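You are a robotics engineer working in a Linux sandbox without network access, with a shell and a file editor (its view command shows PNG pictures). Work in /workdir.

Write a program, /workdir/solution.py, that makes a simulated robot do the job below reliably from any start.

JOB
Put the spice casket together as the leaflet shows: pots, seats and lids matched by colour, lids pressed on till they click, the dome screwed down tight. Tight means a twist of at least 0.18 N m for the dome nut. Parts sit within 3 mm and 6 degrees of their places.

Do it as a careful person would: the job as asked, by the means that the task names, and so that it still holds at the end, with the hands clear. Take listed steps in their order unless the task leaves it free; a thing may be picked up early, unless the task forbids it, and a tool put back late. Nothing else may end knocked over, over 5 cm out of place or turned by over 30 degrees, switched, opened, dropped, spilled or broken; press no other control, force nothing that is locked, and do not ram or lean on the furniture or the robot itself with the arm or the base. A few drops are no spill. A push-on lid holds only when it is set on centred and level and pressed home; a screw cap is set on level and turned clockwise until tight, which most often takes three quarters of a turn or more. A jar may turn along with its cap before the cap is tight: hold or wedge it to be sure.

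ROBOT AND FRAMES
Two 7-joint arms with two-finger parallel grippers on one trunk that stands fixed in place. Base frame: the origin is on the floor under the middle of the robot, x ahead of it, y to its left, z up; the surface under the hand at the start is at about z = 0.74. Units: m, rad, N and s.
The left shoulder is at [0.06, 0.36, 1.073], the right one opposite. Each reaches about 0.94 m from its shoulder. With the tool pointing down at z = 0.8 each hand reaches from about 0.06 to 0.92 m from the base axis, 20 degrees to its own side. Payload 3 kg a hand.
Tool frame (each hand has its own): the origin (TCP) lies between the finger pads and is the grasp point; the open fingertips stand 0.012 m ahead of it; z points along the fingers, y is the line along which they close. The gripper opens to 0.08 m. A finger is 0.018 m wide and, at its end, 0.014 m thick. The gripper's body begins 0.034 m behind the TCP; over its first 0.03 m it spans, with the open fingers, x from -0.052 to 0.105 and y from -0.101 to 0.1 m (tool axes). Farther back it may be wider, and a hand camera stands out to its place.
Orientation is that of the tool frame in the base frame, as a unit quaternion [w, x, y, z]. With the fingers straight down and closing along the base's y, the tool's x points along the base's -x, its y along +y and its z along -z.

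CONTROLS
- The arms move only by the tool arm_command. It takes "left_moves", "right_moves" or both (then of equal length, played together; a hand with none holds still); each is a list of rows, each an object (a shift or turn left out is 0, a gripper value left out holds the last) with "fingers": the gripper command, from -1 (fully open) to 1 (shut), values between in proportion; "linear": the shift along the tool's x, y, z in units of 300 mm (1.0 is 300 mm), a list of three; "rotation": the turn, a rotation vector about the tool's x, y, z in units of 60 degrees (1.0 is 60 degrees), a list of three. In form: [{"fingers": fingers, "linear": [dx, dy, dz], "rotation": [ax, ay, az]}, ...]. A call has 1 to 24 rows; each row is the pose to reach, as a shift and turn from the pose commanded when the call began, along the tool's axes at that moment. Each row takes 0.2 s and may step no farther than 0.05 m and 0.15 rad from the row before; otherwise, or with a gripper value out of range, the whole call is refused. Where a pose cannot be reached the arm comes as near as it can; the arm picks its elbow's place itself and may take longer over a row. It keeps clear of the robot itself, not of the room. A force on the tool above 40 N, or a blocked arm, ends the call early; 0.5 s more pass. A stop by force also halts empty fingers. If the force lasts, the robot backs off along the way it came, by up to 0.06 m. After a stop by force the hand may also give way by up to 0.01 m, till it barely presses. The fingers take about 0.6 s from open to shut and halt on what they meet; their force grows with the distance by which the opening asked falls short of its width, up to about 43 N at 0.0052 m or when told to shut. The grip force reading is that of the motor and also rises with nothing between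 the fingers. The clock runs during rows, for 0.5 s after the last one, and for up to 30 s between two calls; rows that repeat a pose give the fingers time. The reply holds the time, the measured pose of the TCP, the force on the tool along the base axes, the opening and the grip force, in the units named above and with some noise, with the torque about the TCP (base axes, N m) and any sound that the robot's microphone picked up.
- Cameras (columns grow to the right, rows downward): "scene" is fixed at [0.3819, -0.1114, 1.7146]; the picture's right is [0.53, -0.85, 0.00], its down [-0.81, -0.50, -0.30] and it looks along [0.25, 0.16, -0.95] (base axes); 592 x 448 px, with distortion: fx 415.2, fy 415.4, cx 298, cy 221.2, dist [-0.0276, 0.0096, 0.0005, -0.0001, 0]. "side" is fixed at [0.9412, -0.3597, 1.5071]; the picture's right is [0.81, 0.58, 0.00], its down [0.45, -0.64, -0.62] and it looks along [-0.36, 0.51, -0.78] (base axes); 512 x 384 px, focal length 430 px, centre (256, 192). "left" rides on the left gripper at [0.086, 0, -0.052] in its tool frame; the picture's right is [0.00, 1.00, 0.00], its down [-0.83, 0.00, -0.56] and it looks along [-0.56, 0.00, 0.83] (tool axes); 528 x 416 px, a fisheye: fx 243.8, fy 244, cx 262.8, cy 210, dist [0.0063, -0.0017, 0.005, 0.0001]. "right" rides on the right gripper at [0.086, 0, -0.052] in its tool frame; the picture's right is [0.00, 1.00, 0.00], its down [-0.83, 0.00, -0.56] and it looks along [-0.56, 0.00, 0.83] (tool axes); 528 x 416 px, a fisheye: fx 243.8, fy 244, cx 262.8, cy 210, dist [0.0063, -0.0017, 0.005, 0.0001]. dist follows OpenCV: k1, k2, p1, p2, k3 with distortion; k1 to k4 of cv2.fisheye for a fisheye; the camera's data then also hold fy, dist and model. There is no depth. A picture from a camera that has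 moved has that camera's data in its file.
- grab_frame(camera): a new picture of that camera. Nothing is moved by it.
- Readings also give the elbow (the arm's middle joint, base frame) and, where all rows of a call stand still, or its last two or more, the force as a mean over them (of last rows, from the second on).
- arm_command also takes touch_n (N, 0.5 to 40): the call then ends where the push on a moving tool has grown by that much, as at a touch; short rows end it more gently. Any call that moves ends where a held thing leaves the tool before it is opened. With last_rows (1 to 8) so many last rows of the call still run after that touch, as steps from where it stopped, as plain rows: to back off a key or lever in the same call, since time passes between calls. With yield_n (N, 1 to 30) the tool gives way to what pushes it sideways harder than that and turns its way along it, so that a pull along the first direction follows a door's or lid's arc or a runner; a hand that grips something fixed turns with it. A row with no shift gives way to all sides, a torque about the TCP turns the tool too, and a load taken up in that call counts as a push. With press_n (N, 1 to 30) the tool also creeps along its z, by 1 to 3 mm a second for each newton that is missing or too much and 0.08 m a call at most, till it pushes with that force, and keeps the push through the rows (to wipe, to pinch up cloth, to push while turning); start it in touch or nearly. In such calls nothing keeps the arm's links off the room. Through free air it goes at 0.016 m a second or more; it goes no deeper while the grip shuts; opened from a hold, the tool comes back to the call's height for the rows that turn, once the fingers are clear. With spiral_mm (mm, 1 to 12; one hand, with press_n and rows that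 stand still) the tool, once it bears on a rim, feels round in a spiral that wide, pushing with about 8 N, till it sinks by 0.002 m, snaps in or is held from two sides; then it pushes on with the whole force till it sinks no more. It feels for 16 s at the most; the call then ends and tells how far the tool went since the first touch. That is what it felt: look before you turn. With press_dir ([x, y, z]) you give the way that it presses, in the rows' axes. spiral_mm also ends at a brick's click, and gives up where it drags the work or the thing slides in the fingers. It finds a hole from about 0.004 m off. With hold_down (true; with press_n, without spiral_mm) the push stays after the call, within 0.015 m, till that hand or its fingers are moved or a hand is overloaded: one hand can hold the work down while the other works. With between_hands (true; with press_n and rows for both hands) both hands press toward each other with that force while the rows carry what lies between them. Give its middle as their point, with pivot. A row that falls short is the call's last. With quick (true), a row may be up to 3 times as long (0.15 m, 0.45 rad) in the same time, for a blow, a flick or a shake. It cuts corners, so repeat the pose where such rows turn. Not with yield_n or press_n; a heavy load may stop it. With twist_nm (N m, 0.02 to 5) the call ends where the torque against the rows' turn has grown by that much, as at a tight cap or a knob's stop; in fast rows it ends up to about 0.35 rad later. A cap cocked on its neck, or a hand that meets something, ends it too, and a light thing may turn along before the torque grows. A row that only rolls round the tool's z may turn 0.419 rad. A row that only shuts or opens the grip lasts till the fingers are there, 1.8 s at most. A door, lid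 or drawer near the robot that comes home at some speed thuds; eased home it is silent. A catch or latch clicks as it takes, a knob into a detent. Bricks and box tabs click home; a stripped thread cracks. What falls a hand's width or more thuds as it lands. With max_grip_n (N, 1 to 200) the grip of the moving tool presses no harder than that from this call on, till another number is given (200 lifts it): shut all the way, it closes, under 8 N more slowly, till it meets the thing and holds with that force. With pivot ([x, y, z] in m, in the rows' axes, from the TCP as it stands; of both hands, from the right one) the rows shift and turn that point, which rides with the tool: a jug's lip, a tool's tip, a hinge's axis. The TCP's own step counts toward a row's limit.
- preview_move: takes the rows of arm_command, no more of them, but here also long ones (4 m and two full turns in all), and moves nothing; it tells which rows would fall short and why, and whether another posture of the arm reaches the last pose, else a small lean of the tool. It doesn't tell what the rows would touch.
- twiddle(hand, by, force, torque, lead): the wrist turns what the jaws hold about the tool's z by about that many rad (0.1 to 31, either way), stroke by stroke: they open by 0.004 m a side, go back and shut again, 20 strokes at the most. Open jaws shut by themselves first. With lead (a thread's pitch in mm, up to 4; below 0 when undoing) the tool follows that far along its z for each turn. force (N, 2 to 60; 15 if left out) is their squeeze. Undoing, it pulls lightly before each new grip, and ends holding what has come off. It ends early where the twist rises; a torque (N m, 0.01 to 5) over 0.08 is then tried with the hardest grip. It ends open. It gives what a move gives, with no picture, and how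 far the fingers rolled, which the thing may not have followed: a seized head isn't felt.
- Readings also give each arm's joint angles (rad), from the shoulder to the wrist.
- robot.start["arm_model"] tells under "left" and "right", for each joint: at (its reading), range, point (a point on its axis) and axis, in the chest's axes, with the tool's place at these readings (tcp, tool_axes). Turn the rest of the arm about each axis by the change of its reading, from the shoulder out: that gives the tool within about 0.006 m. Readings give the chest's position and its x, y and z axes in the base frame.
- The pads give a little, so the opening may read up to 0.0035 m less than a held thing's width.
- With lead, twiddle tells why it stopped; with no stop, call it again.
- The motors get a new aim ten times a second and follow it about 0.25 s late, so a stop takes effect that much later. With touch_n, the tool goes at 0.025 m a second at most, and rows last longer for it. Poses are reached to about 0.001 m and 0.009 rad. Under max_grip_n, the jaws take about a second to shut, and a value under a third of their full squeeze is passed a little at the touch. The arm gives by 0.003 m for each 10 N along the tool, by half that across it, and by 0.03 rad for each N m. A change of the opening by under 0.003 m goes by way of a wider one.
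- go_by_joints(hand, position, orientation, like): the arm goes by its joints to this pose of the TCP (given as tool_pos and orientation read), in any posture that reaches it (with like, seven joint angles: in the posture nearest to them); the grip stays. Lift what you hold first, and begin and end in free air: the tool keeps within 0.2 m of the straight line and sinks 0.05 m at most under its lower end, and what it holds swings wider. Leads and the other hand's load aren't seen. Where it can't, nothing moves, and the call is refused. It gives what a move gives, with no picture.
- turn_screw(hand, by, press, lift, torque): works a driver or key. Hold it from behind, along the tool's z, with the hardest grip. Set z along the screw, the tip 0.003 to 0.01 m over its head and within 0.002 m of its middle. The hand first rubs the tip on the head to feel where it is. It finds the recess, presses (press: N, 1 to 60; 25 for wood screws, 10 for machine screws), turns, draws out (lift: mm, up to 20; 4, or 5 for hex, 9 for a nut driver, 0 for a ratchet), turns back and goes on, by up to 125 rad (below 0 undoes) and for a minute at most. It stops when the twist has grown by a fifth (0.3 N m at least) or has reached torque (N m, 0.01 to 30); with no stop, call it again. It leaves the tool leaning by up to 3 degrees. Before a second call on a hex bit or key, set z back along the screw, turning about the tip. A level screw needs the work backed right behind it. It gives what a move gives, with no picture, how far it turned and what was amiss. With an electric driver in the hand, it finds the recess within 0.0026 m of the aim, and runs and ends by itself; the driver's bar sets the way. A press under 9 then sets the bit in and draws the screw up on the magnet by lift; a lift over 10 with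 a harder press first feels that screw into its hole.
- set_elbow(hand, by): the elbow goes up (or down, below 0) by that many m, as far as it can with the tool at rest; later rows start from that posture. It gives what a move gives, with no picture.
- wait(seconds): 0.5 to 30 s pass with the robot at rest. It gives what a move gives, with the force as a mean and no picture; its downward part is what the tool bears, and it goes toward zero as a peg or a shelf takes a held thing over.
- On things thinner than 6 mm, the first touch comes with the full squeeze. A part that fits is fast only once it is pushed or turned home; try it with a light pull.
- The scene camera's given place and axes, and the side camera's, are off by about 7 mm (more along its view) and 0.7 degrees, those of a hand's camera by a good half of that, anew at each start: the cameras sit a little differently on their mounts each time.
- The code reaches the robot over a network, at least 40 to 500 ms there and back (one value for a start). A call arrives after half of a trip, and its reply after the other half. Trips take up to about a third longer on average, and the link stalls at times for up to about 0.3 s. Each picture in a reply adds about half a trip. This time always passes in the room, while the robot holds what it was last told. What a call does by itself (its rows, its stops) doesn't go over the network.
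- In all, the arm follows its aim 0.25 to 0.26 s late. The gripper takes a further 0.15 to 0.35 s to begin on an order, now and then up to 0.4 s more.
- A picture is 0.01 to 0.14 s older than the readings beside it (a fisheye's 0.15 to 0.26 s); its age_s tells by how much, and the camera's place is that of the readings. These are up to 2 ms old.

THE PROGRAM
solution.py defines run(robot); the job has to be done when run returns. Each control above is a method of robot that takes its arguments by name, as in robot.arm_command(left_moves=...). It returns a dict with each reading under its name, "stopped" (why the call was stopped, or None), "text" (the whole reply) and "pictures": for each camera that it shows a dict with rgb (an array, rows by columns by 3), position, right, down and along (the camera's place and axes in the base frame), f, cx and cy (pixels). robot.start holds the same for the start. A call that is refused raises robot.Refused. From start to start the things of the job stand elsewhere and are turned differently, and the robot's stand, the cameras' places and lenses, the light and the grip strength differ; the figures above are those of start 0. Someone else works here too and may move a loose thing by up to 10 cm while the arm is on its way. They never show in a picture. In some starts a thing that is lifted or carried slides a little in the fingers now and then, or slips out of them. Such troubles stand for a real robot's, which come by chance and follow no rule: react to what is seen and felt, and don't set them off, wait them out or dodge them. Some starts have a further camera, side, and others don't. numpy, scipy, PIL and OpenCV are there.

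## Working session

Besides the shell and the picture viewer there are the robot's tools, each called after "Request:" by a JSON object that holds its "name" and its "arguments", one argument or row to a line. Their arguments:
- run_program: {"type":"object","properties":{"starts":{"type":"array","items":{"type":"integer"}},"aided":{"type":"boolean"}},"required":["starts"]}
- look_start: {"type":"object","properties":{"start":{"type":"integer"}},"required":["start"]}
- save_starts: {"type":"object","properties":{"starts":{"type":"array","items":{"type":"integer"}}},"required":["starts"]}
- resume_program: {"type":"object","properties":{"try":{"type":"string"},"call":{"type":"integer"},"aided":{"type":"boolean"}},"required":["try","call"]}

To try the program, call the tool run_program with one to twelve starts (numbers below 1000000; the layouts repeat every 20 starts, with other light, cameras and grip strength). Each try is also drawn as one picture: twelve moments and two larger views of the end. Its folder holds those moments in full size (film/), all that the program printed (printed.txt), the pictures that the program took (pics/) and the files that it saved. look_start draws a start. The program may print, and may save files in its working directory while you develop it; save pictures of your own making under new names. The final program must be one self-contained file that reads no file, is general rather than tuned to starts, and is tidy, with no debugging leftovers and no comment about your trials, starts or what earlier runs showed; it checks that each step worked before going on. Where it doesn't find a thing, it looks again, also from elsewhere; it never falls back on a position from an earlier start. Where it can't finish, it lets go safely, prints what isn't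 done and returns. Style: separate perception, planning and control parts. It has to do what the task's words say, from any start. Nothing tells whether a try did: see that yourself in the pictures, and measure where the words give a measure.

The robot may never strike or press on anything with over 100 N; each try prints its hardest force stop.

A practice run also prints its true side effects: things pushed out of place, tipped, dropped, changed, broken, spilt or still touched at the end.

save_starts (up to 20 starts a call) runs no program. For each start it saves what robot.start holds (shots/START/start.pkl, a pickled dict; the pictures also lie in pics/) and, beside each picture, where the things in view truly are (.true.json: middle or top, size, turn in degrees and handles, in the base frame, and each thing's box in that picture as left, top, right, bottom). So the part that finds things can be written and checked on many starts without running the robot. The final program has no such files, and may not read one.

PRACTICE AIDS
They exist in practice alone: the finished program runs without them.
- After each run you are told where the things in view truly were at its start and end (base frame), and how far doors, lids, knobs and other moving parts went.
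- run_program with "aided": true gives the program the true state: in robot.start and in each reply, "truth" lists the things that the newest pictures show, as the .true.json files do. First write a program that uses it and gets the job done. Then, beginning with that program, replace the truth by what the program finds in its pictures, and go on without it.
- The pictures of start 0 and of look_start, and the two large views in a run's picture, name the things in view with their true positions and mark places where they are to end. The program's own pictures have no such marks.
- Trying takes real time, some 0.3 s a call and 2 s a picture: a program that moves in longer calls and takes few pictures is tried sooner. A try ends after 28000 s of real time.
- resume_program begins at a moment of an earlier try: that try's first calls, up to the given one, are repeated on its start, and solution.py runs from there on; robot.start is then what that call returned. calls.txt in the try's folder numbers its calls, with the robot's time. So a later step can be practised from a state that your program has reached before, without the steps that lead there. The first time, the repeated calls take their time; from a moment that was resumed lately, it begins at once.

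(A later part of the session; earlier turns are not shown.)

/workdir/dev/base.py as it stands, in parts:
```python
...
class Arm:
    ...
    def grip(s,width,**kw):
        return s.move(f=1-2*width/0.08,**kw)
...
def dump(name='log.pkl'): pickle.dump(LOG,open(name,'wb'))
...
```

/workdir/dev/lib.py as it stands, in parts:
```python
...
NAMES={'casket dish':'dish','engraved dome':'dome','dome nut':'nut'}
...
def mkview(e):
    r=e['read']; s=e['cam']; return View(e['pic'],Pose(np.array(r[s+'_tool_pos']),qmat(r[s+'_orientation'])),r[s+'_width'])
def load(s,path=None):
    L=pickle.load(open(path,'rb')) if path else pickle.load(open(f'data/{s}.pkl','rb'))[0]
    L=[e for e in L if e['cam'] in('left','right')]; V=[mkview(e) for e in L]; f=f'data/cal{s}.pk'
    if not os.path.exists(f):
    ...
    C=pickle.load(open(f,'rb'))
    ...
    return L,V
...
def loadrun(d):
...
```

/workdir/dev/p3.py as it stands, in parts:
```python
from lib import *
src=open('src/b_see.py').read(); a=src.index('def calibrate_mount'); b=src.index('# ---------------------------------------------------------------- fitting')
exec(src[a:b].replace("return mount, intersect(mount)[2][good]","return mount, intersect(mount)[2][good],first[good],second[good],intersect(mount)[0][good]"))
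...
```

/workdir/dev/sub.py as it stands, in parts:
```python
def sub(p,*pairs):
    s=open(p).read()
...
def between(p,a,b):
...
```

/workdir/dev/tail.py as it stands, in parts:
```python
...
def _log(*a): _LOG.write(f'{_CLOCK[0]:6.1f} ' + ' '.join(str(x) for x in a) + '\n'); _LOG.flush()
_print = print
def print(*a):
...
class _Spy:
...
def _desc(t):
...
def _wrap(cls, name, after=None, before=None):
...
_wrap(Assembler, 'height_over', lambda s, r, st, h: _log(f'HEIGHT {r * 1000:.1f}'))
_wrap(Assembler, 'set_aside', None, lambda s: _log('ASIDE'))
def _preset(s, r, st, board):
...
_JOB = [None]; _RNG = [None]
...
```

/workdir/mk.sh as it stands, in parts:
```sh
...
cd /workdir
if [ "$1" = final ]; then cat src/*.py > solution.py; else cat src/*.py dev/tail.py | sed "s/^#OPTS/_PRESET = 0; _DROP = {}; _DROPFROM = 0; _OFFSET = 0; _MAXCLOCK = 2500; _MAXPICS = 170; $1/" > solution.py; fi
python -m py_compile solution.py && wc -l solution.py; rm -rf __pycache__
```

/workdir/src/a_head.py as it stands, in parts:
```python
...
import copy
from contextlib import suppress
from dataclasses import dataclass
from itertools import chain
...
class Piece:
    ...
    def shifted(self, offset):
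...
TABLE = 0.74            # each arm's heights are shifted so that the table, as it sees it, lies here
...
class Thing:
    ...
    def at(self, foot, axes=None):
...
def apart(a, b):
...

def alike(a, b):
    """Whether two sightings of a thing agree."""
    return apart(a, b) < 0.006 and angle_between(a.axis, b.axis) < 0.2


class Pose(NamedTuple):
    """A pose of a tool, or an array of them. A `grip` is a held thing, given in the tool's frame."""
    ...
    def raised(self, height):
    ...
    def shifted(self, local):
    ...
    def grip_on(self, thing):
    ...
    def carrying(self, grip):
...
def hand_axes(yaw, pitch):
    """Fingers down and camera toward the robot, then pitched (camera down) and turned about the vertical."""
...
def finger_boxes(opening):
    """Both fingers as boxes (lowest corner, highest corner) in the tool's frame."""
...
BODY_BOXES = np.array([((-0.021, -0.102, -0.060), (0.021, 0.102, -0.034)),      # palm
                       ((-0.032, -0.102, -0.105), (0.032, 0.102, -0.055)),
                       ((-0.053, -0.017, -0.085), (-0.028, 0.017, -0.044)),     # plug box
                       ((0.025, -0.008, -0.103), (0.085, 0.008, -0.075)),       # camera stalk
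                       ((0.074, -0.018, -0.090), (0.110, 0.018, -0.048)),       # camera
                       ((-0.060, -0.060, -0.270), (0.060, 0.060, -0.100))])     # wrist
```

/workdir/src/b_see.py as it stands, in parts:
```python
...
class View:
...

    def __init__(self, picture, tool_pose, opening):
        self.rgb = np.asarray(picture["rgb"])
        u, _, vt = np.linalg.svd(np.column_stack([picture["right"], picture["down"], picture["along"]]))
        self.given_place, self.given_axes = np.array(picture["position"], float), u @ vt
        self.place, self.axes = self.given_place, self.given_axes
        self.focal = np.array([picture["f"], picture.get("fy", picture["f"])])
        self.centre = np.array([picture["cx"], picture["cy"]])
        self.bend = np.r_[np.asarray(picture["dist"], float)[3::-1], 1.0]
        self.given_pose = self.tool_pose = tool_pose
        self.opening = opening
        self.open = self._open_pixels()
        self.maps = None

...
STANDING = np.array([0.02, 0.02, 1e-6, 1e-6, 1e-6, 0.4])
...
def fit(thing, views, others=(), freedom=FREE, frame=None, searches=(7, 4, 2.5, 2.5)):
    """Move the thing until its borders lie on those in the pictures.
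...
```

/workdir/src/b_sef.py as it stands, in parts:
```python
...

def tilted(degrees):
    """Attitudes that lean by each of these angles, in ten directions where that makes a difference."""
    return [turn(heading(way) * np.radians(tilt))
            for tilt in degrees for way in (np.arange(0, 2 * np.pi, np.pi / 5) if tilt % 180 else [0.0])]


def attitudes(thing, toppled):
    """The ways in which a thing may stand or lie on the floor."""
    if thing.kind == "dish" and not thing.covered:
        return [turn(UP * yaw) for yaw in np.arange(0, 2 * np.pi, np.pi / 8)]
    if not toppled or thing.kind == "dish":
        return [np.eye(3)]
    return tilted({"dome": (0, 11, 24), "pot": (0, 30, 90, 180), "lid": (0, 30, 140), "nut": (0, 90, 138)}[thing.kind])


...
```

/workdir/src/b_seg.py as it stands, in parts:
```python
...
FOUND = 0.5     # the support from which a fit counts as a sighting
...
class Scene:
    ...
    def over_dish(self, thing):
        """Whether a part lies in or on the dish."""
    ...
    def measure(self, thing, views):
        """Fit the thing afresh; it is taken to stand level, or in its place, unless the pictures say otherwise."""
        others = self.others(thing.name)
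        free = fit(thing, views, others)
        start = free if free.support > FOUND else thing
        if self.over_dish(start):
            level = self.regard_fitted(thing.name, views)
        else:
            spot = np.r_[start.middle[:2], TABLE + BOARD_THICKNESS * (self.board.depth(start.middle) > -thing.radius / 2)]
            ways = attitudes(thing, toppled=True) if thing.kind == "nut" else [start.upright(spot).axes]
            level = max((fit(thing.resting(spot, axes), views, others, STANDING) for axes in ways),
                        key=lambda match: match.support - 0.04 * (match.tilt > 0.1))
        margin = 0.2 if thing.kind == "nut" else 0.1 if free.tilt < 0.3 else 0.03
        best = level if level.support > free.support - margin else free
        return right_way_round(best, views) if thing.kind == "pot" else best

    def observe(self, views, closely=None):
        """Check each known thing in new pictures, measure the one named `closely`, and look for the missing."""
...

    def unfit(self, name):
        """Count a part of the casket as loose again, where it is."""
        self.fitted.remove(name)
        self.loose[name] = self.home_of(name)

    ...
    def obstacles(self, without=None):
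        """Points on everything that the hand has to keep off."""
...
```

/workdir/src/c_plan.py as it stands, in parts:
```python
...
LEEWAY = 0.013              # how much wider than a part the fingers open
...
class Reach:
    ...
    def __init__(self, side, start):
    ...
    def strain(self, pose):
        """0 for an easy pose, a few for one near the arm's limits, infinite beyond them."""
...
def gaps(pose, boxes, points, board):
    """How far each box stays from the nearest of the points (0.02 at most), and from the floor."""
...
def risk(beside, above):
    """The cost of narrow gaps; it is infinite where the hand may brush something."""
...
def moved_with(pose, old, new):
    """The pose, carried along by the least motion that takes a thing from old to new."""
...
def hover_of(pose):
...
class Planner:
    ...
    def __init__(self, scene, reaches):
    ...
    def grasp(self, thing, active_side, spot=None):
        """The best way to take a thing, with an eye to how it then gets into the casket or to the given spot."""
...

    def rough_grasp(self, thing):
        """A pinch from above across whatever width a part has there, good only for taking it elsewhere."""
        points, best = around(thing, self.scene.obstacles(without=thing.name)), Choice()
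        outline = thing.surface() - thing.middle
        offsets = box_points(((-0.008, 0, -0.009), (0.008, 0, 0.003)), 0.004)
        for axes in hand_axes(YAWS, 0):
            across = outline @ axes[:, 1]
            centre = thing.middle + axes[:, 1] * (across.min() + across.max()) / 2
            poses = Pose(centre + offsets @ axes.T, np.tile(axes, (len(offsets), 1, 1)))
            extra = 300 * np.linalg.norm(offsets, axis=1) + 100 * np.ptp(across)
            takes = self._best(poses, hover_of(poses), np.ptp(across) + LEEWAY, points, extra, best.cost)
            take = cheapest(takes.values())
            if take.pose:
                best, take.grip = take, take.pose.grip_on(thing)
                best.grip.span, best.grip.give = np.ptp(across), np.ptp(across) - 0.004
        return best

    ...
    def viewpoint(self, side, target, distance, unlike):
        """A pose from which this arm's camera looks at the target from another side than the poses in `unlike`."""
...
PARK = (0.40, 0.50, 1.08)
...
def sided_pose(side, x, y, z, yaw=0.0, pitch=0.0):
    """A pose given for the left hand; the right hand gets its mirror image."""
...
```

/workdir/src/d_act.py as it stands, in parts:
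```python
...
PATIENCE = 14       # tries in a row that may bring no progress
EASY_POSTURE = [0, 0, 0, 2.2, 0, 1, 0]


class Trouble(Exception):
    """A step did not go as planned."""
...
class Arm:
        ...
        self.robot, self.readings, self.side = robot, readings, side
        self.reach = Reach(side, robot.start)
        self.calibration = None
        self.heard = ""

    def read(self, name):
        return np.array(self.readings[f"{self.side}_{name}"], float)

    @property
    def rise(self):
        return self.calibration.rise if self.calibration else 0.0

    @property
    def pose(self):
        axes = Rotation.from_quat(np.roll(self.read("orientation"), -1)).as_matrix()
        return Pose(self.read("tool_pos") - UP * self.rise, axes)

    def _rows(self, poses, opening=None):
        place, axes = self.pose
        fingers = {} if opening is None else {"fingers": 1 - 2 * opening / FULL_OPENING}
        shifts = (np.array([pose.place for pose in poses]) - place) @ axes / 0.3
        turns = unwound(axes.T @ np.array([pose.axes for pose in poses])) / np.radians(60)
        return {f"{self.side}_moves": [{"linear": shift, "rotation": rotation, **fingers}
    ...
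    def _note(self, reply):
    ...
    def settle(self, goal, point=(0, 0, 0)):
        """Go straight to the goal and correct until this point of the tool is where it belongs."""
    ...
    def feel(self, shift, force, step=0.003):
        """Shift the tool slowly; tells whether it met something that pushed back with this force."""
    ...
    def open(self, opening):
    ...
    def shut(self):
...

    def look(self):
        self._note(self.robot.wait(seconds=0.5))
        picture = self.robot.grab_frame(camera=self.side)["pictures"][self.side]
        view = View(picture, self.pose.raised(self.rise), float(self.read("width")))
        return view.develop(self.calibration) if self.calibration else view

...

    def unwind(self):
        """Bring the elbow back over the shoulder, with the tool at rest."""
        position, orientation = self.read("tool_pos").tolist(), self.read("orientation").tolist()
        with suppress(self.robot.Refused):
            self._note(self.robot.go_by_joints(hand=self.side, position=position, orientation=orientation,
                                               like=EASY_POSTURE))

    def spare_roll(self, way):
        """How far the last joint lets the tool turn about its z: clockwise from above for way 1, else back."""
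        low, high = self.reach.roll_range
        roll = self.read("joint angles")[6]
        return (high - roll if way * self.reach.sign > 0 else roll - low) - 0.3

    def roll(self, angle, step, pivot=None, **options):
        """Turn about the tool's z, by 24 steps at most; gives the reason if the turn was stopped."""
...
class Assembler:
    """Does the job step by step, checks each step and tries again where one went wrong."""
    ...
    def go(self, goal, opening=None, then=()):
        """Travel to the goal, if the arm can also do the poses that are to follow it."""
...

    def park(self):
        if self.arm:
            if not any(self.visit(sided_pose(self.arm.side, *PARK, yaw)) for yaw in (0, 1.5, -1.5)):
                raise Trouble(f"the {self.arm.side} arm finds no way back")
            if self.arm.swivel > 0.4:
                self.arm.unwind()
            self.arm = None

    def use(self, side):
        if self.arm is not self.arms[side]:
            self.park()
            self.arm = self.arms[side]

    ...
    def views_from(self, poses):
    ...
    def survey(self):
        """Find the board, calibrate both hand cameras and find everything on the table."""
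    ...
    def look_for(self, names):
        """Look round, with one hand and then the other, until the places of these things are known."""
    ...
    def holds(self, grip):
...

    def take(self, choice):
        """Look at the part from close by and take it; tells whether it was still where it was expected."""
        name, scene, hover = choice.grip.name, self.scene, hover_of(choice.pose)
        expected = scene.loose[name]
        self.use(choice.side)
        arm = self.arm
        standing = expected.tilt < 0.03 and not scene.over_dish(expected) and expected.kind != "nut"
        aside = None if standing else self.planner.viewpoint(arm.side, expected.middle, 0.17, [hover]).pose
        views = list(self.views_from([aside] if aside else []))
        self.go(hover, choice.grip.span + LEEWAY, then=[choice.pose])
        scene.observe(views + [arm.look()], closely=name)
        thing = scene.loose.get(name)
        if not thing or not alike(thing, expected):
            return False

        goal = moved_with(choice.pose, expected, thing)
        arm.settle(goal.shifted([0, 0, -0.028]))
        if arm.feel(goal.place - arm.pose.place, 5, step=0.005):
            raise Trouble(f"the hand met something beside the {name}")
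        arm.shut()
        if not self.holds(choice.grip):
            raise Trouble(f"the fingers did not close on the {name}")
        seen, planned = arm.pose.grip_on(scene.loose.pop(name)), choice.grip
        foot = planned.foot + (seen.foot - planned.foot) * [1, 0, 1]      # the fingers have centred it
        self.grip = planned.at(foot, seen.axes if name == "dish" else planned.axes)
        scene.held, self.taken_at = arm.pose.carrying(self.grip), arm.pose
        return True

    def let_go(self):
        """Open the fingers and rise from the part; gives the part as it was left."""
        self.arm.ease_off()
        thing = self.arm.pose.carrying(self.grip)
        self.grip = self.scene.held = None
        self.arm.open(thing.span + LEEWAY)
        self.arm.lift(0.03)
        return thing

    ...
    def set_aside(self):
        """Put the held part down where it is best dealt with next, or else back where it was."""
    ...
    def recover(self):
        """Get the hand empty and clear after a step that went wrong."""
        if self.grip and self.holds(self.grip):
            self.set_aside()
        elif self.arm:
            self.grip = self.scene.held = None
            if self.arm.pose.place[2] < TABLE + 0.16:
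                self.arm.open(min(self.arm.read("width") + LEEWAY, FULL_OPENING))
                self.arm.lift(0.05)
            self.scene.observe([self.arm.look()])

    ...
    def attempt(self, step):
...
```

Request:
{"name": "run_program", "arguments": {
  "starts": [99,103,110],
  "aided": true
}}

```text
start 99: the program ran to its end; ended at 496 s after 292 calls; force stops 0; side effects: none; picture: runs/023_start99/film.png
truly, at the start (base frame, m): casket dish middle [0.67, 0.155, 0.807], turned -90.0 degrees; red spice pot middle [0.75, 0.02, 0.771], turned -90.0 degrees; green spice pot middle [0.498, -0.132, 0.759], turned -20.0 degrees; blue spice pot middle [0.517, 0.037, 0.759], turned -142.0 degrees; white spice pot middle [0.769, -0.06, 0.771], turned 164.0 degrees; engraved dome middle [0.67, 0.342, 0.796], turned -90.0 degrees; red pot lid middle [0.573, -0.067, 0.763], turned -40.0 degrees; green pot lid middle [0.67, 0.02, 0.763], turned -90.0 degrees; blue pot lid middle [0.746, -0.18, 0.759], turned -20.0 degrees; white pot lid middle [0.686, -0.044, 0.763], turned 164.0 degrees; dome nut middle [0.588, -0.131, 0.767], turned 53.0 degrees; tumbler middle [0.575, -0.313, 0.769], turned -90.0 degrees; tumbler middle [0.575, -0.394, 0.769], turned -90.0 degrees; tumbler middle [0.656, -0.313, 0.769], turned -90.0 degrees; tumbler middle [0.656, -0.394, 0.769], turned -90.0 degrees; tumbler middle [0.575, -0.232, 0.769], turned -90.0 degrees
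truly, at the end (base frame, m): casket dish middle [0.67, 0.155, 0.807], turned -90.0 degrees; red spice pot middle [0.75, 0.02, 0.771], turned -90.0 degrees; green spice pot middle [0.457, -0.109, 0.759], turned -19.0 degrees; blue spice pot middle [0.437, 0.047, 0.759], turned -20.0 degrees; white spice pot middle [0.769, -0.06, 0.771], turned 164.0 degrees; engraved dome middle [0.67, 0.342, 0.796], turned -90.0 degrees; red pot lid middle [0.443, 0.215, 0.751], turned -40.0 degrees; green pot lid middle [0.606, 0.017, 0.763], turned -92.0 degrees; blue pot lid middle [0.746, -0.18, 0.759], turned -20.0 degrees; white pot lid middle [0.651, -0.092, 0.763], turned 157.0 degrees; dome nut middle [0.566, -0.184, 0.752], turned 153.0 degrees; tumbler middle [0.575, -0.232, 0.769], turned -90.0 degrees; tumbler middle [0.656, -0.232, 0.769], turned -90.0 degrees; tumbler middle [0.575, -0.313, 0.769], turned -90.0 degrees; tumbler middle [0.656, -0.313, 0.769], turned -90.0 degrees; tumbler middle [0.575, -0.394, 0.769], turned -90.0 degrees
truly, parts that move: brown carton left bottom flap turns from 90 (shut) to 0 (open) degrees: 0 at the start, 0 to 0 on the way, 0 at the end; brown carton left wall turns from 90 (shut) to 0 (open) degrees: 2 at the start, 2 to 2 on the way, 2 at the end; brown carton front bottom flap turns from 90 (shut) to 0 (open) degrees: 0 at the start, 0 to 0 on the way, 0 at the end; brown carton left top flap turns from 90 (shut) to 0 (open) degrees: 0 at the start, 0 to 0 on the way, 0 at the end
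nut upright
red lid upright
green lid no take
white lid upright
blue pot tilt 180 span 44.0 width 43.7 -> tilt 180 moved 85
green pot upright
nut no take

start 103: the program ran to its end; ended at 426 s after 260 calls; force stops 0; side effects: none; picture: runs/023_start103/film.png
truly, at the start (base frame, m): casket dish middle [0.62, 0.055, 0.807], turned -90.0 degrees; red spice pot middle [0.72, -0.083, 0.771], turned 13.0 degrees; green spice pot middle [0.474, -0.236, 0.759], turned 104.0 degrees; blue spice pot middle [0.461, -0.131, 0.759], turned -96.0 degrees; white spice pot middle [0.7, -0.156, 0.771], turned -90.0 degrees; engraved dome middle [0.62, 0.242, 0.796], turned -90.0 degrees; red pot lid middle [0.596, -0.216, 0.763], turned 89.0 degrees; green pot lid middle [0.62, -0.08, 0.763], turned -90.0 degrees; blue pot lid middle [0.677, -0.264, 0.763], turned -4.0 degrees; white pot lid middle [0.62, -0.156, 0.763], turned -90.0 degrees; dome nut middle [0.769, -0.215, 0.755], turned 85.0 degrees; tumbler middle [0.606, -0.413, 0.769], turned -90.0 degrees; tumbler middle [0.525, -0.413, 0.769], turned -90.0 degrees; tumbler middle [0.606, -0.332, 0.769], turned -90.0 degrees; tumbler middle [0.525, -0.332, 0.769], turned -90.0 degrees; tumbler middle [0.606, -0.494, 0.769], turned -90.0 degrees
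truly, at the end (base frame, m): casket dish middle [0.62, 0.055, 0.807], turned -90.0 degrees; red spice pot middle [0.72, -0.083, 0.771], turned 13.0 degrees; green spice pot middle [0.426, -0.248, 0.759], turned 103.0 degrees; blue spice pot middle [0.411, -0.115, 0.759], turned -90.0 degrees; white spice pot middle [0.7, -0.156, 0.771], turned -90.0 degrees; engraved dome middle [0.62, 0.242, 0.796], turned -90.0 degrees; red pot lid middle [0.463, 0.112, 0.751], turned 120.0 degrees; green pot lid middle [0.469, 0.224, 0.751], turned -90.0 degrees; blue pot lid middle [0.677, -0.264, 0.763], turned -4.0 degrees; white pot lid middle [0.62, -0.156, 0.763], turned -90.0 degrees; dome nut middle [0.404, 0.012, 0.756], turned -147.0 degrees; blue work board middle [0.62, 0.03, 0.746], turned -90.0 degrees; tumbler middle [0.525, -0.494, 0.769], turned -90.0 degrees; tumbler middle [0.525, -0.413, 0.769], turned -90.0 degrees; tumbler middle [0.525, -0.332, 0.769], turned -90.0 degrees; brown carton left wall middle [0.415, -0.64, 0.748], turned to 2.0 degrees (shut 90.0, open 0.0)
truly, parts that move: brown carton left wall turns from 90 (shut) to 0 (open) degrees: 2 at the start, 2 to 2 on the way, 2 at the end; brown carton left bottom flap turns from 90 (shut) to 0 (open) degrees: 0 at the start, 0 to 0 on the way, 0 at the end; brown carton left top flap turns from 90 (shut) to 0 (open) degrees: 0 at the start, 0 to 0 on the way, 0 at the end
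nut tilt 90 span 27.7 width 27.0 -> tilt 90 moved 90
nut no take
nut no take
red lid upright
green lid upright
white lid trouble the left arm finds no way back
blue pot tilt 89 span 38.4 width 22.1 -> tilt 0 moved 42
nut no take

start 110: the program ran to its end; ended at 383 s after 255 calls; force stops 0; side effects: none; picture: runs/023_start110/film.png
truly, at the start (base frame, m): casket dish middle [0.605, 0.157, 0.807], turned 0.0 degrees; red spice pot middle [0.818, 0.017, 0.771], turned -138.0 degrees; green spice pot middle [0.558, -0.185, 0.759], turned -85.0 degrees; blue spice pot middle [0.56, 0.007, 0.759], turned 20.0 degrees; white spice pot middle [0.8, -0.056, 0.771], turned -90.0 degrees; engraved dome middle [0.72, 0.342, 0.796], turned -90.0 degrees; red pot lid middle [0.64, -0.056, 0.763], turned -90.0 degrees; green pot lid middle [0.72, 0.056, 0.763], turned 176.0 degrees; blue pot lid middle [0.827, -0.185, 0.758], turned 121.0 degrees; white pot lid middle [0.72, -0.056, 0.763], turned -90.0 degrees; dome nut middle [0.573, -0.075, 0.755], turned -38.0 degrees; tumbler middle [0.625, -0.232, 0.769], turned -90.0 degrees; tumbler middle [0.625, -0.313, 0.769], turned -90.0 degrees; tumbler middle [0.625, -0.394, 0.769], turned -90.0 degrees; tumbler middle [0.706, -0.232, 0.769], turned -90.0 degrees; tumbler middle [0.706, -0.313, 0.769], turned -90.0 degrees
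truly, at the end (base frame, m): casket dish middle [0.605, 0.157, 0.807], turned 0.0 degrees; red spice pot middle [0.818, 0.017, 0.771], turned -138.0 degrees; green spice pot middle [0.497, -0.222, 0.762], turned -57.0 degrees; blue spice pot middle [0.527, 0.007, 0.759], turned 35.0 degrees; white spice pot middle [0.8, -0.056, 0.771], turned -90.0 degrees; engraved dome middle [0.72, 0.342, 0.796], turned -90.0 degrees; red pot lid middle [0.545, -0.09, 0.751], turned -90.0 degrees; green pot lid middle [0.668, 0.009, 0.763], turned 173.0 degrees; blue pot lid middle [0.827, -0.185, 0.758], turned 121.0 degrees; white pot lid middle [0.667, -0.089, 0.763], turned -90.0 degrees; dome nut middle [0.351, -0.087, 0.753], turned -135.0 degrees; tumbler middle [0.625, -0.232, 0.769], turned -90.0 degrees; tumbler middle [0.625, -0.313, 0.769], turned -90.0 degrees; tumbler middle [0.706, -0.232, 0.769], turned -90.0 degrees; tumbler middle [0.625, -0.394, 0.769], turned -90.0 degrees; tumbler middle [0.706, -0.313, 0.769], turned -90.0 degrees
truly, parts that move: brown carton left bottom flap turns from 90 (shut) to 0 (open) degrees: 0 at the start, 0 to 0 on the way, 0 at the end; brown carton front bottom flap turns from 90 (shut) to 0 (open) degrees: 0 at the start, 0 to 0 on the way, 0 at the end; brown carton left wall turns from 90 (shut) to 0 (open) degrees: 2 at the start, 2 to 2 on the way, 2 at the end; brown carton left top flap turns from 90 (shut) to 0 (open) degrees: 0 at the start, 0 to 0 on the way, 0 at the end; brown carton back bottom flap turns from 90 (shut) to 0 (open) degrees: 0 at the start, 0 to 0 on the way, 0 at the end
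nut no take
nut no take
red lid upright
green lid no take
white lid upright
blue pot trouble the blue pot has slipped from the fingers
green pot tilt 89 span 44.0 width 43.2 -> tilt 90 moved 71
nut no take
```

```bash
cd /workdir && grep -n "fall short" runs/023_start103/log.txt | cut -c1-300; grep -B8 -m1 "fall short" runs/023_start103/log.txt | cut -c1-220; for s in 99 103 110; do echo == $s; grep -E "nut" runs/023_start$s/log.txt | cut -c1-130; done
```

```text
131: 286.8   #168 preview_move left hand would fall short: row 3 (row 3: the arm would meet the robot's body; short by 0.022 m and 0.035 rad; another posture of the arm reaches the last pose)
132: 286.8   #169 preview_move left hand would fall short: row 3 (row 3: the arm would meet the robot's body; short by 0.015 m and 0.07 rad; another posture of the arm reaches the last pose)
133: 286.8   #170 preview_move left hand would fall short: row 3 (row 3: the arm would meet the robot's body; short by 0.007 m and 0.035 rad; another posture of the arm reaches the last pose)
 274.4   #160 l 2r [0. 0. 0.] [0 0 0] {'max_grip_n': 200.0} -> [620.6 -78.6 774.5] F [0.7, 1.0, -0.4] Tz -0.02 w 12.4 42.9 q [ 0.4 -0.4  0.8  0.9] 
 280.7   #162 l 22r [190.5 303.  -39.4] [  0 -29   0]  -> [426.8 224.5 813.5] F [-0.2, 0.2, -1.2] Tz 0.0 w 12.4 42.9 q [ 1.2 -2.2  0.6  2. ] 
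 282.7   #163 l 2r [0. 0. 0.] [0 0 0]  -> [427.  224.3 813.2] F [0.4, -0.2, 0.1] Tz 0.03 w 59.9 0.0 q [ 1.2 -2.2  0.6  2. ] 
 284.2   #164 l 2r [0. 0. 0.] [0 0 0]  -> [427.  224.3 813.2] F [-0.1, -0.2, -0.9] Tz 0.0 w 72.6 0.1 q [ 1.2 -2.2  0.6  2. ] 
 285.6   #165 l 3r [-23.8  -0.2 -44. ] [0 0 0]  -> [427.5 223.6 863.2] F [0.4, 0.4, -1.0] Tz -0.03 w 72.6 0.2 q [ 1.5 -1.9  0.6  1.8] 
 286.8   #167 picture 31
 286.8 SEE green lid [470.1 224.2 750.8] tilt 0.0 sup 0.89 | err [ 1.1  0.2 -0.2] true tilt 0 (#167)
 286.8 TAKE white lid right cost 4.3 direct False pitch -0.00 z [  0.   0. -10.] cpu 75
 286.8   #168 preview_move left hand would fall short: row 3 (row 3: the arm would meet the robot's body; short by 0.022 m and 0.035 rad; another posture of the arm reaches the last pose)
== 99
  85.3 SEE nut [ 588.3 -130.8  766.8] tilt 0.0 sup 0.87 | err [ 0.3  0.2 -0.2] true tilt 0 (#72)
  85.3 TAKE nut left cost 4.7 direct False pitch 0.12 z [ 0.9 -0.7 -9.9] cpu 51
 132.9 SEE nut [ 588.9 -130.4  766.8] tilt 0.0 sup 0.86 | err [ 0.9  0.6 -0.2] true tilt 0 (#82)
 144.7 GRIP nut [ 458.2 -247.7  781.8] tilt 0.1 sup 0.63 | err [ 0.2  0.3 -0.2] true tilt 0 (#89) moved [-0.  0. -0.] [-0. -0.  0.
 156.5 SEE nut [ 458.8 -248.3  754.8] tilt 0.0 sup 0.78 | err [ 0.8  0.7 -0.2] true tilt 0 (#99)
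 156.5 TAKE nut left cost 4.3 direct False pitch -0.00 z [ -0.  -0. -10.] cpu 56
 166.3 SEE nut [ 458.4 -247.9  754.8] tilt 0.0 sup 0.90 | err [ 0.4  1.1 -0.2] true tilt 0 (#107)
 182.2 SEE nut [ 363.3 -273.6  754.8] tilt 0.0 sup 0.77 | err [ 1.3  0.4 -0.2] true tilt 0 (#118)
 182.2 TAKE nut left cost 4.5 direct False pitch 0.12 z [-1.2  0.2 -9.9] cpu 62
 198.3 SEE nut [ 363.  -274.2  754.8] tilt 0.0 sup 0.81 | err [ 1.  -0.2 -0.2] true tilt 0 (#126)
 214.6 SEE nut [ 507.8 -221.6  751.1] tilt 138.0 sup 0.80 | err [ 0.8  0.4 -1.9] true tilt 138 (#137)
 214.6 TAKE nut left cost 4.1 direct False pitch 2.97 z [  0.   0. -10.] cpu 65
 225.7 SEE nut [ 523.9 -212.1  751.5] tilt 138.0 sup 0.84 | err [ 1.9 -0.1 -1.5] true tilt 138 (#145)
 225.7 TAKE nut left cost 5.0 direct False pitch 3.07 z [  0.   0. -10.] cpu 70
 240.8 SEE nut [ 544.5 -198.7  751.5] tilt 138.0 sup 0.84 | err [ 1.5 -0.7 -1.5] true tilt 138 (#153)
 240.8 TAKE nut right cost 7.0 direct False pitch -2.98 z [  0.   0. -10.] cpu 75
 266.2 MISSING ['nut']
 282.6 MISSING ['nut']
 300.3 MISSING ['nut']
 307.2 SEE nut [ 564.2 -195.2  754.8] tilt 0.0 sup 0.62 | err [ -1.8 -11.2   2.8] true tilt 137 (#185)
 476.4 TAKE nut right cost 5.3 direct False pitch -0.55 z [ 0.7 -5.2 -8.5] cpu 104
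 495.7 SEE nut [ 564.9 -188.4  751.1] tilt 138.0 sup 0.57 | err [-1.1 -4.4 -0.9] true tilt 137 (#292)
== 103
  87.7 SEE nut [ 768.5 -214.9  754.8] tilt 0.0 sup 0.90 | err [-0.5  0.1 -0.2] true tilt 0 (#72)
  87.7 TAKE nut right cost 4.5 direct False pitch -0.12 z [ 1.2  0.2 -9.9] cpu 57
 127.9 SEE nut [ 768.6 -215.3  754.8] tilt 0.0 sup 0.82 | err [-0.4 -0.3 -0.2] true tilt 0 (#80)
 146.0 SEE nut [471.  -46.3 753.2] tilt 90.0 sup 0.69 | err [-0.  -0.3 -0.8] true tilt 90 (#90)
 146.0 TAKE nut left cost 4.0 direct False pitch 1.57 z [  0.   0. -10.] cpu 61
 167.1 SEE nut [471.9 -45.4 753.2] tilt 90.0 sup 0.84 | err [ 0.9  0.6 -0.8] true tilt 90 (#101)
 178.5 GRIP nut [408.2  13.6 784.2] tilt 61.1 sup 0.50 | err [1.2 0.6 0.2] true tilt 61 (#108) moved [0. 0. 0.] [-0.  0.  0.] foot
 187.5 SEE nut [406.3  17.  752. ] tilt 90.0 sup 0.62 | err [ 2.3  5.  -4. ] true tilt 48 (#115)
 187.5 TAKE nut left cost 5.9 direct False pitch -1.10 z [-0.6 -4.5 -8.9] cpu 68
 206.6 SEE nut [403.6   6.2 753.8] tilt 90.0 sup 0.65 | err [-0.4 -5.8 -2.2] true tilt 48 (#124)
 206.6 TAKE nut left cost 6.0 direct False pitch 0.80 z [-3.5  6.  -7.2] cpu 70
 217.7 SEE nut [400.3   8.7 751.1] tilt 138.0 sup 0.87 | err [-3.7 -3.3 -4.9] true tilt 48 (#132)
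 414.5 TAKE nut left cost 12.1 direct False pitch -2.00 z [ 2.9  2.8 -9.2] cpu 86
 425.2 SEE nut [406.    9.9 753.2] tilt 90.0 sup 0.59 | err [ 2.  -2.1 -2.8] true tilt 48 (#260)
== 110
  75.5 SEE nut [573.1 -74.7 754.8] tilt 0.0 sup 0.90 | err [ 0.1  0.3 -0.2] true tilt 0 (#72)
  75.5 TAKE nut left cost 4.5 direct False pitch -0.00 z [ -0.   0. -10.] cpu 32
 118.1 SEE nut [573.5 -75.1 754.8] tilt 0.0 sup 0.86 | err [ 0.5 -0.1 -0.2] true tilt 0 (#82)
 131.7 SEE nut [448.1 -88.2 751.1] tilt 138.0 sup 0.80 | err [ 0.1 -0.2 -1.9] true tilt 138 (#92)
 131.7 TAKE nut left cost 3.8 direct False pitch 2.41 z [  0.   0. -10.] cpu 36
 144.3 SEE nut [424.7 -89.7 753.2] tilt 90.0 sup 0.75 | err [-2.3 -1.7  0.2] true tilt 138 (#100)
 144.3 TAKE nut left cost 3.9 direct False pitch 1.57 z [  0.   0. -10.] cpu 40
 155.9 SEE nut [409.4 -91.7 751.1] tilt 138.0 sup 0.82 | err [ 1.4 -3.7 -1.9] true tilt 138 (#108)
 155.9 TAKE nut left cost 4.6 direct False pitch -3.02 z [  0.   0. -10.] cpu 43
 168.3 SEE nut [388.1 -89.8 751.1] tilt 138.0 sup 0.78 | err [ 0.1 -1.8 -1.9] true tilt 138 (#116)
 319.1 SEE nut [348.4 -86.6 754.8] tilt 0.0 sup 0.80 | err [-2.6  0.4  1.8] true tilt 138 (#212)
```

```bash
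cd /workdir && cat > dev/creep.py <<'EOF'
exec(open('/workdir/dev/lib.py').read())
import collections
S=collections.defaultdict(list)
for d in sorted(glob.glob('runs/01[4-8]_*')+glob.glob('runs/02[13]_*')):
    try: L,C=loadrun(d[5:])
    except Exception as e: continue
    last={}
    for e in L:
        for t in e['truth'] or []:
            if t['name'] in NAMES:
                n=NAMES[t['name']]; p=np.array(t['centre']); c=e['read']['clock']
                if n in last and t['tilt']>15 and abs(t['tilt']-last[n][2])<3 and p[2]<0.772 and 3<c-last[n][1]<25:
                    S[(n.split()[-1],int(round(t['tilt']/6)*6))].append((np.linalg.norm(p-last[n][0])*1000/(c-last[n][1]),d[5:]))
                last[n]=(p,c,t['tilt'])
for k in sorted(S):
    v=np.array([x[0] for x in S[k]]); print(k,len(v),'runs',len(set(x[1] for x in S[k])),'mm/s: median %.2f p90 %.2f max %.2f'%(np.median(v),np.quantile(v,.9),v.max()), sorted(set(x[1] for x in S[k] if x[0]>0.7)))
EOF
export OMP_NUM_THREADS=1; python dev/creep.py
```

```text
('lid', 24) 184 runs 5 mm/s: median 0.00 p90 0.00 max 0.06 []
('lid', 30) 259 runs 6 mm/s: median 0.00 p90 0.00 max 0.00 []
('lid', 36) 95 runs 3 mm/s: median 0.00 p90 0.00 max 0.00 []
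('lid', 54) 13 runs 1 mm/s: median 0.00 p90 0.00 max 0.00 []
('lid', 144) 61 runs 2 mm/s: median 0.00 p90 0.00 max 0.08 []
('nut', 48) 31 runs 2 mm/s: median 0.00 p90 0.00 max 0.00 []
('nut', 90) 36 runs 3 mm/s: median 0.00 p90 0.00 max 1.50 ['015_start69']
('nut', 138) 99 runs 4 mm/s: median 0.00 p90 1.57 max 3.25 ['017_start82', '021_start110', '023_start110', '023_start99']
('pot', 18) 263 runs 11 mm/s: median 0.00 p90 0.00 max 0.00 []
('pot', 24) 284 runs 11 mm/s: median 0.00 p90 0.00 max 0.00 []
('pot', 30) 245 runs 7 mm/s: median 0.00 p90 0.00 max 0.00 []
('pot', 90) 85 runs 10 mm/s: median 0.00 p90 0.00 max 2.72 ['016_start79', '017_start89', '018_start88', '021_start107']
('pot', 180) 40 runs 3 mm/s: median 0.00 p90 0.00 max 0.00 []
```

```bash
cd /workdir && python - <<'EOF'
import sys; sys.path.insert(0,'dev')
from sub import *
sub('src/b_sef.py',('''    return tilted({"dome": (0, 11, 24), "pot": (0, 30, 90, 180), "lid": (0, 30, 140), "nut": (0, 90, 138)}[thing.kind])
''','''    return tilted(RESTING_TILTS[thing.kind])
'''),
('''def tilted(degrees):
''','''RESTING_TILTS = {"dome": (0, 11, 24), "pot": (0, 30, 90, 180), "lid": (0, 30, 140), "nut": (0, 48, 90, 138)}


def tilted(degrees):
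'''))
sub('src/b_seg.py',
('''                        key=lambda match: match.support - 0.04 * (match.tilt > 0.1))
''','''                        key=lambda match: match.support + 0.04 * (match.tilt < 0.1 or match.axis @ thing.axis > 0.95))
'''),
('''    def unfit(self, name):
''','''    def track(self, name, earlier, later):
        """The velocity of a toppled part, which can creep on for minutes, from two pictures."""
        others, searches = self.others(name), (16, 10, 7, 4, 2.5, 2.5)
        first = fit(self.loose[name], [earlier], others, STANDING, searches=searches)
        second = fit(first, [later], others, STANDING, searches=searches)
        if apart(first, second) < 0.001 or second.support < FOUND:
            return np.zeros(3)
        self.loose[name] = second
        return (second.middle - first.middle) / (later.time - earlier.time)

    def unfit(self, name):
'''))
sub('src/b_see.py',
("    def __init__(self, picture, tool_pose, opening):\n","    def __init__(self, picture, tool_pose, opening, time):\n"),
("        self.opening = opening\n","        self.opening, self.time = opening, time\n"))
sub('dev/lib.py',("r[s+'_width'])\ndef load(","r[s+'_width'],r['clock'])\ndef load("))
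sub('src/c_plan.py',
('''    def rough_grasp(self, thing):
''','''    def has_room(self, pose, grip):
        """Whether the open hand fits round the part at this pose."""
        boxes, points = np.r_[finger_boxes(grip.span + LEEWAY), BODY_BOXES], self.scene.obstacles(without=grip.name)
        return np.isfinite(risk(*gaps(pose, boxes, points, self.scene.board)))

    def rough_grasp(self, thing):
'''))
old=between('src/d_act.py','    def take(self, choice):','    def let_go')
sub('src/d_act.py',(old,'''    def inspect(self, choice):
        """Go to hover over a part and measure it from close by; gives its velocity and the time of the sighting."""
        name, scene, arm, hover = choice.grip.name, self.scene, self.arm, hover_of(choice.pose)
        thing = scene.loose[name]
        standing = thing.tilt < 0.03 and not scene.over_dish(thing) and thing.kind != "nut"
        aside = None if standing else self.planner.viewpoint(arm.side, thing.middle, 0.17, [hover]).pose
        views = list(self.views_from([aside] if aside else []))
        self.go(hover, choice.grip.span + LEEWAY, then=[choice.pose])
        views.append(arm.look())
        scene.observe(views, closely=name)
        if name not in scene.loose or scene.loose[name].tilt < 1.2:
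            return np.zeros(3), arm.clock
        later = arm.look(after=1.5)
        return scene.track(name, views[-1], later), later.time

    def take(self, choice):
        """Look at the part from close by and take it; tells whether it still lay as expected."""
        name, scene, planned = choice.grip.name, self.scene, choice.grip
        expected = scene.loose[name]
        self.use(choice.side)
        arm = self.arm
        velocity, seen_at = self.inspect(choice)
        thing = scene.loose.get(name)
        if not thing or not alike(thing, expected, 0.04 if velocity.any() else 0.006):
            return False

        def ahead(seconds):
            return thing.at(thing.foot + velocity * (arm.clock + seconds - seen_at))

        def goal(seconds):
            return moved_with(choice.pose, expected, ahead(seconds))

        if velocity.any():
            if not self.planner.has_room(goal(6), planned):
                return False
            self.go(hover_of(goal(6)))
        arm.settle(goal(4.5).shifted([0, 0, -0.028]))
        if arm.feel(goal(2.5).place - arm.pose.place, 5, step=0.005):
            raise Trouble(f"the hand met something beside the {name}")
        seen = ahead(0.7)
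        arm.shut()
        if not self.holds(planned):
            raise Trouble(f"the fingers did not close on the {name}")
        seen = arm.pose.grip_on(seen)
        foot = planned.foot + (seen.foot - planned.foot) * [1, 0, 1]      # the fingers have centred it
        self.grip = planned.at(foot, seen.axes if name == "dish" else planned.axes)
        scene.held, self.taken_at = arm.pose.carrying(self.grip), arm.pose
        del scene.loose[name]
        return True

'''),
('''    def look(self):
        self._note(self.robot.wait(seconds=0.5))
''','''    def look(self, after=0.5):
        self._note(self.robot.wait(seconds=after))
'''),
('float(self.read("width")))','float(self.read("width")), self.clock)'),
('''    @property
    def rise(self):
''','''    @property
    def clock(self):
        return self.readings["clock"]

    @property
    def rise(self):
'''),
(between('src/d_act.py','    def unwind(self):','    def spare_roll'),'''    def unwind(self, goal):
        """Go to a pose in free air by the joints, into an easy posture; tells whether that was possible."""
        orientation = np.roll(Rotation.from_matrix(goal.axes).as_quat(), 1)
        try:
            return not self._note(self.robot.go_by_joints(hand=self.side, position=goal.raised(self.rise).place.tolist(),
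                                                          orientation=orientation.tolist(), like=EASY_POSTURE))
        except self.robot.Refused:
            return False

'''),
(between('src/d_act.py','    def park(self):','    def use('),'''    def park(self):
        arm = self.arm
        if arm:
            poses = [sided_pose(arm.side, *PARK, yaw) for yaw in (0, 1.5, -1.5)]
            if any(map(self.visit, poses)):
                if arm.swivel > 0.4:
                    arm.unwind(arm.pose)
            elif arm.pose.place[2] < FREE_AIR or not arm.unwind(poses[0]):
                raise Trouble(f"the {arm.side} arm finds no way back")
            self.arm = None

'''),
("            if self.arm.pose.place[2] < TABLE + 0.16:\n","            if self.arm.pose.place[2] < FREE_AIR:\n"),
("EASY_POSTURE = [0, 0, 0, 2.2, 0, 1, 0]\n","FREE_AIR = TABLE + 0.17\nEASY_POSTURE = [0, 0, 0, 2.2, 0, 1, 0]\n"))
sub('src/a_head.py',("from contextlib import suppress\n",""),
('''def alike(a, b):
    """Whether two sightings of a thing agree."""
    return apart(a, b) < 0.006 and''','''def alike(a, b, within=0.006):
    """Whether two sightings of a thing agree."""
    return apart(a, b) < within and'''))
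sub('dev/tail.py',("_wrap(Assembler, 'set_aside'","_wrap(Scene, 'track', lambda s, r, st, n, a, b: _log('TRACK', r * 1000, _desc(s.loose[n])))\n_wrap(Assembler, 'set_aside'"))
EOF
cat > dev/t_nut.py <<'EOF'

def run(robot):
    rng = np.random.default_rng(int(np.asarray(robot.start['pictures']['left']['rgb']).sum())); _RNG[0] = rng
    _JOB[0] = job = Assembler(_Spy(robot))
    try:
        job.survey(); sc, P = job.scene, job.planner; drop = True; tries = 0; cycles = 0
        while _CLOCK[0] < 1000 and tries < 14:
            name = 'nut'
            try:
                job.look_for([name]); th = sc.loose[name]; c = P.grasp(th, job.arm and job.arm.side)
                if not c.pose: c = P.rough_grasp(th); _log('ROUGH')
                tries += 1
                if not c.pose: _print(name, 'no grasp'); del sc.loose[name]; continue
                if not job.take(c): continue
                if th.tilt > 0.2: job.set_aside(); continue
                _print(round(_CLOCK[0]), 'upright after', tries, 'tries; true tilt', _TRUTH[name]['tilt']); tries = 0
                for _ in range(20):
                    spot = sc.board.centre + [rng.uniform(-0.15, -0.02), rng.uniform(-0.3, -0.15), 0.08]
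                    g = Pose(spot, hand_axes(rng.uniform(-1, 1), rng.choice([-0.7, 0.5])))
                    if np.isfinite(job.arm.reach.strain(g)): break
                job.go(g); job.arm.open(0.06); job.grip = sc.held = None; _log('DROP'); job.recover()
            except (Trouble, robot.Refused) as e:
                _print(round(_CLOCK[0]), name, 'trouble', str(e)[:90]); _log('PRINT', e); job.attempt(job.recover)
        _print('end; tries', tries)
    except (Exception, KeyboardInterrupt): _log(traceback.format_exc()); _print(traceback.format_exc()[-700:])
    pickle.dump(_VIEWS, open('log.pkl', 'wb'))
    pickle.dump({s: a.calibration and vars(a.calibration) for s, a in job.arms.items()}, open('cal.pkl', 'wb'))
EOF
./mk.sh "" && cat dev/t_nut.py >> solution.py
```

```text
2123 solution.py
```

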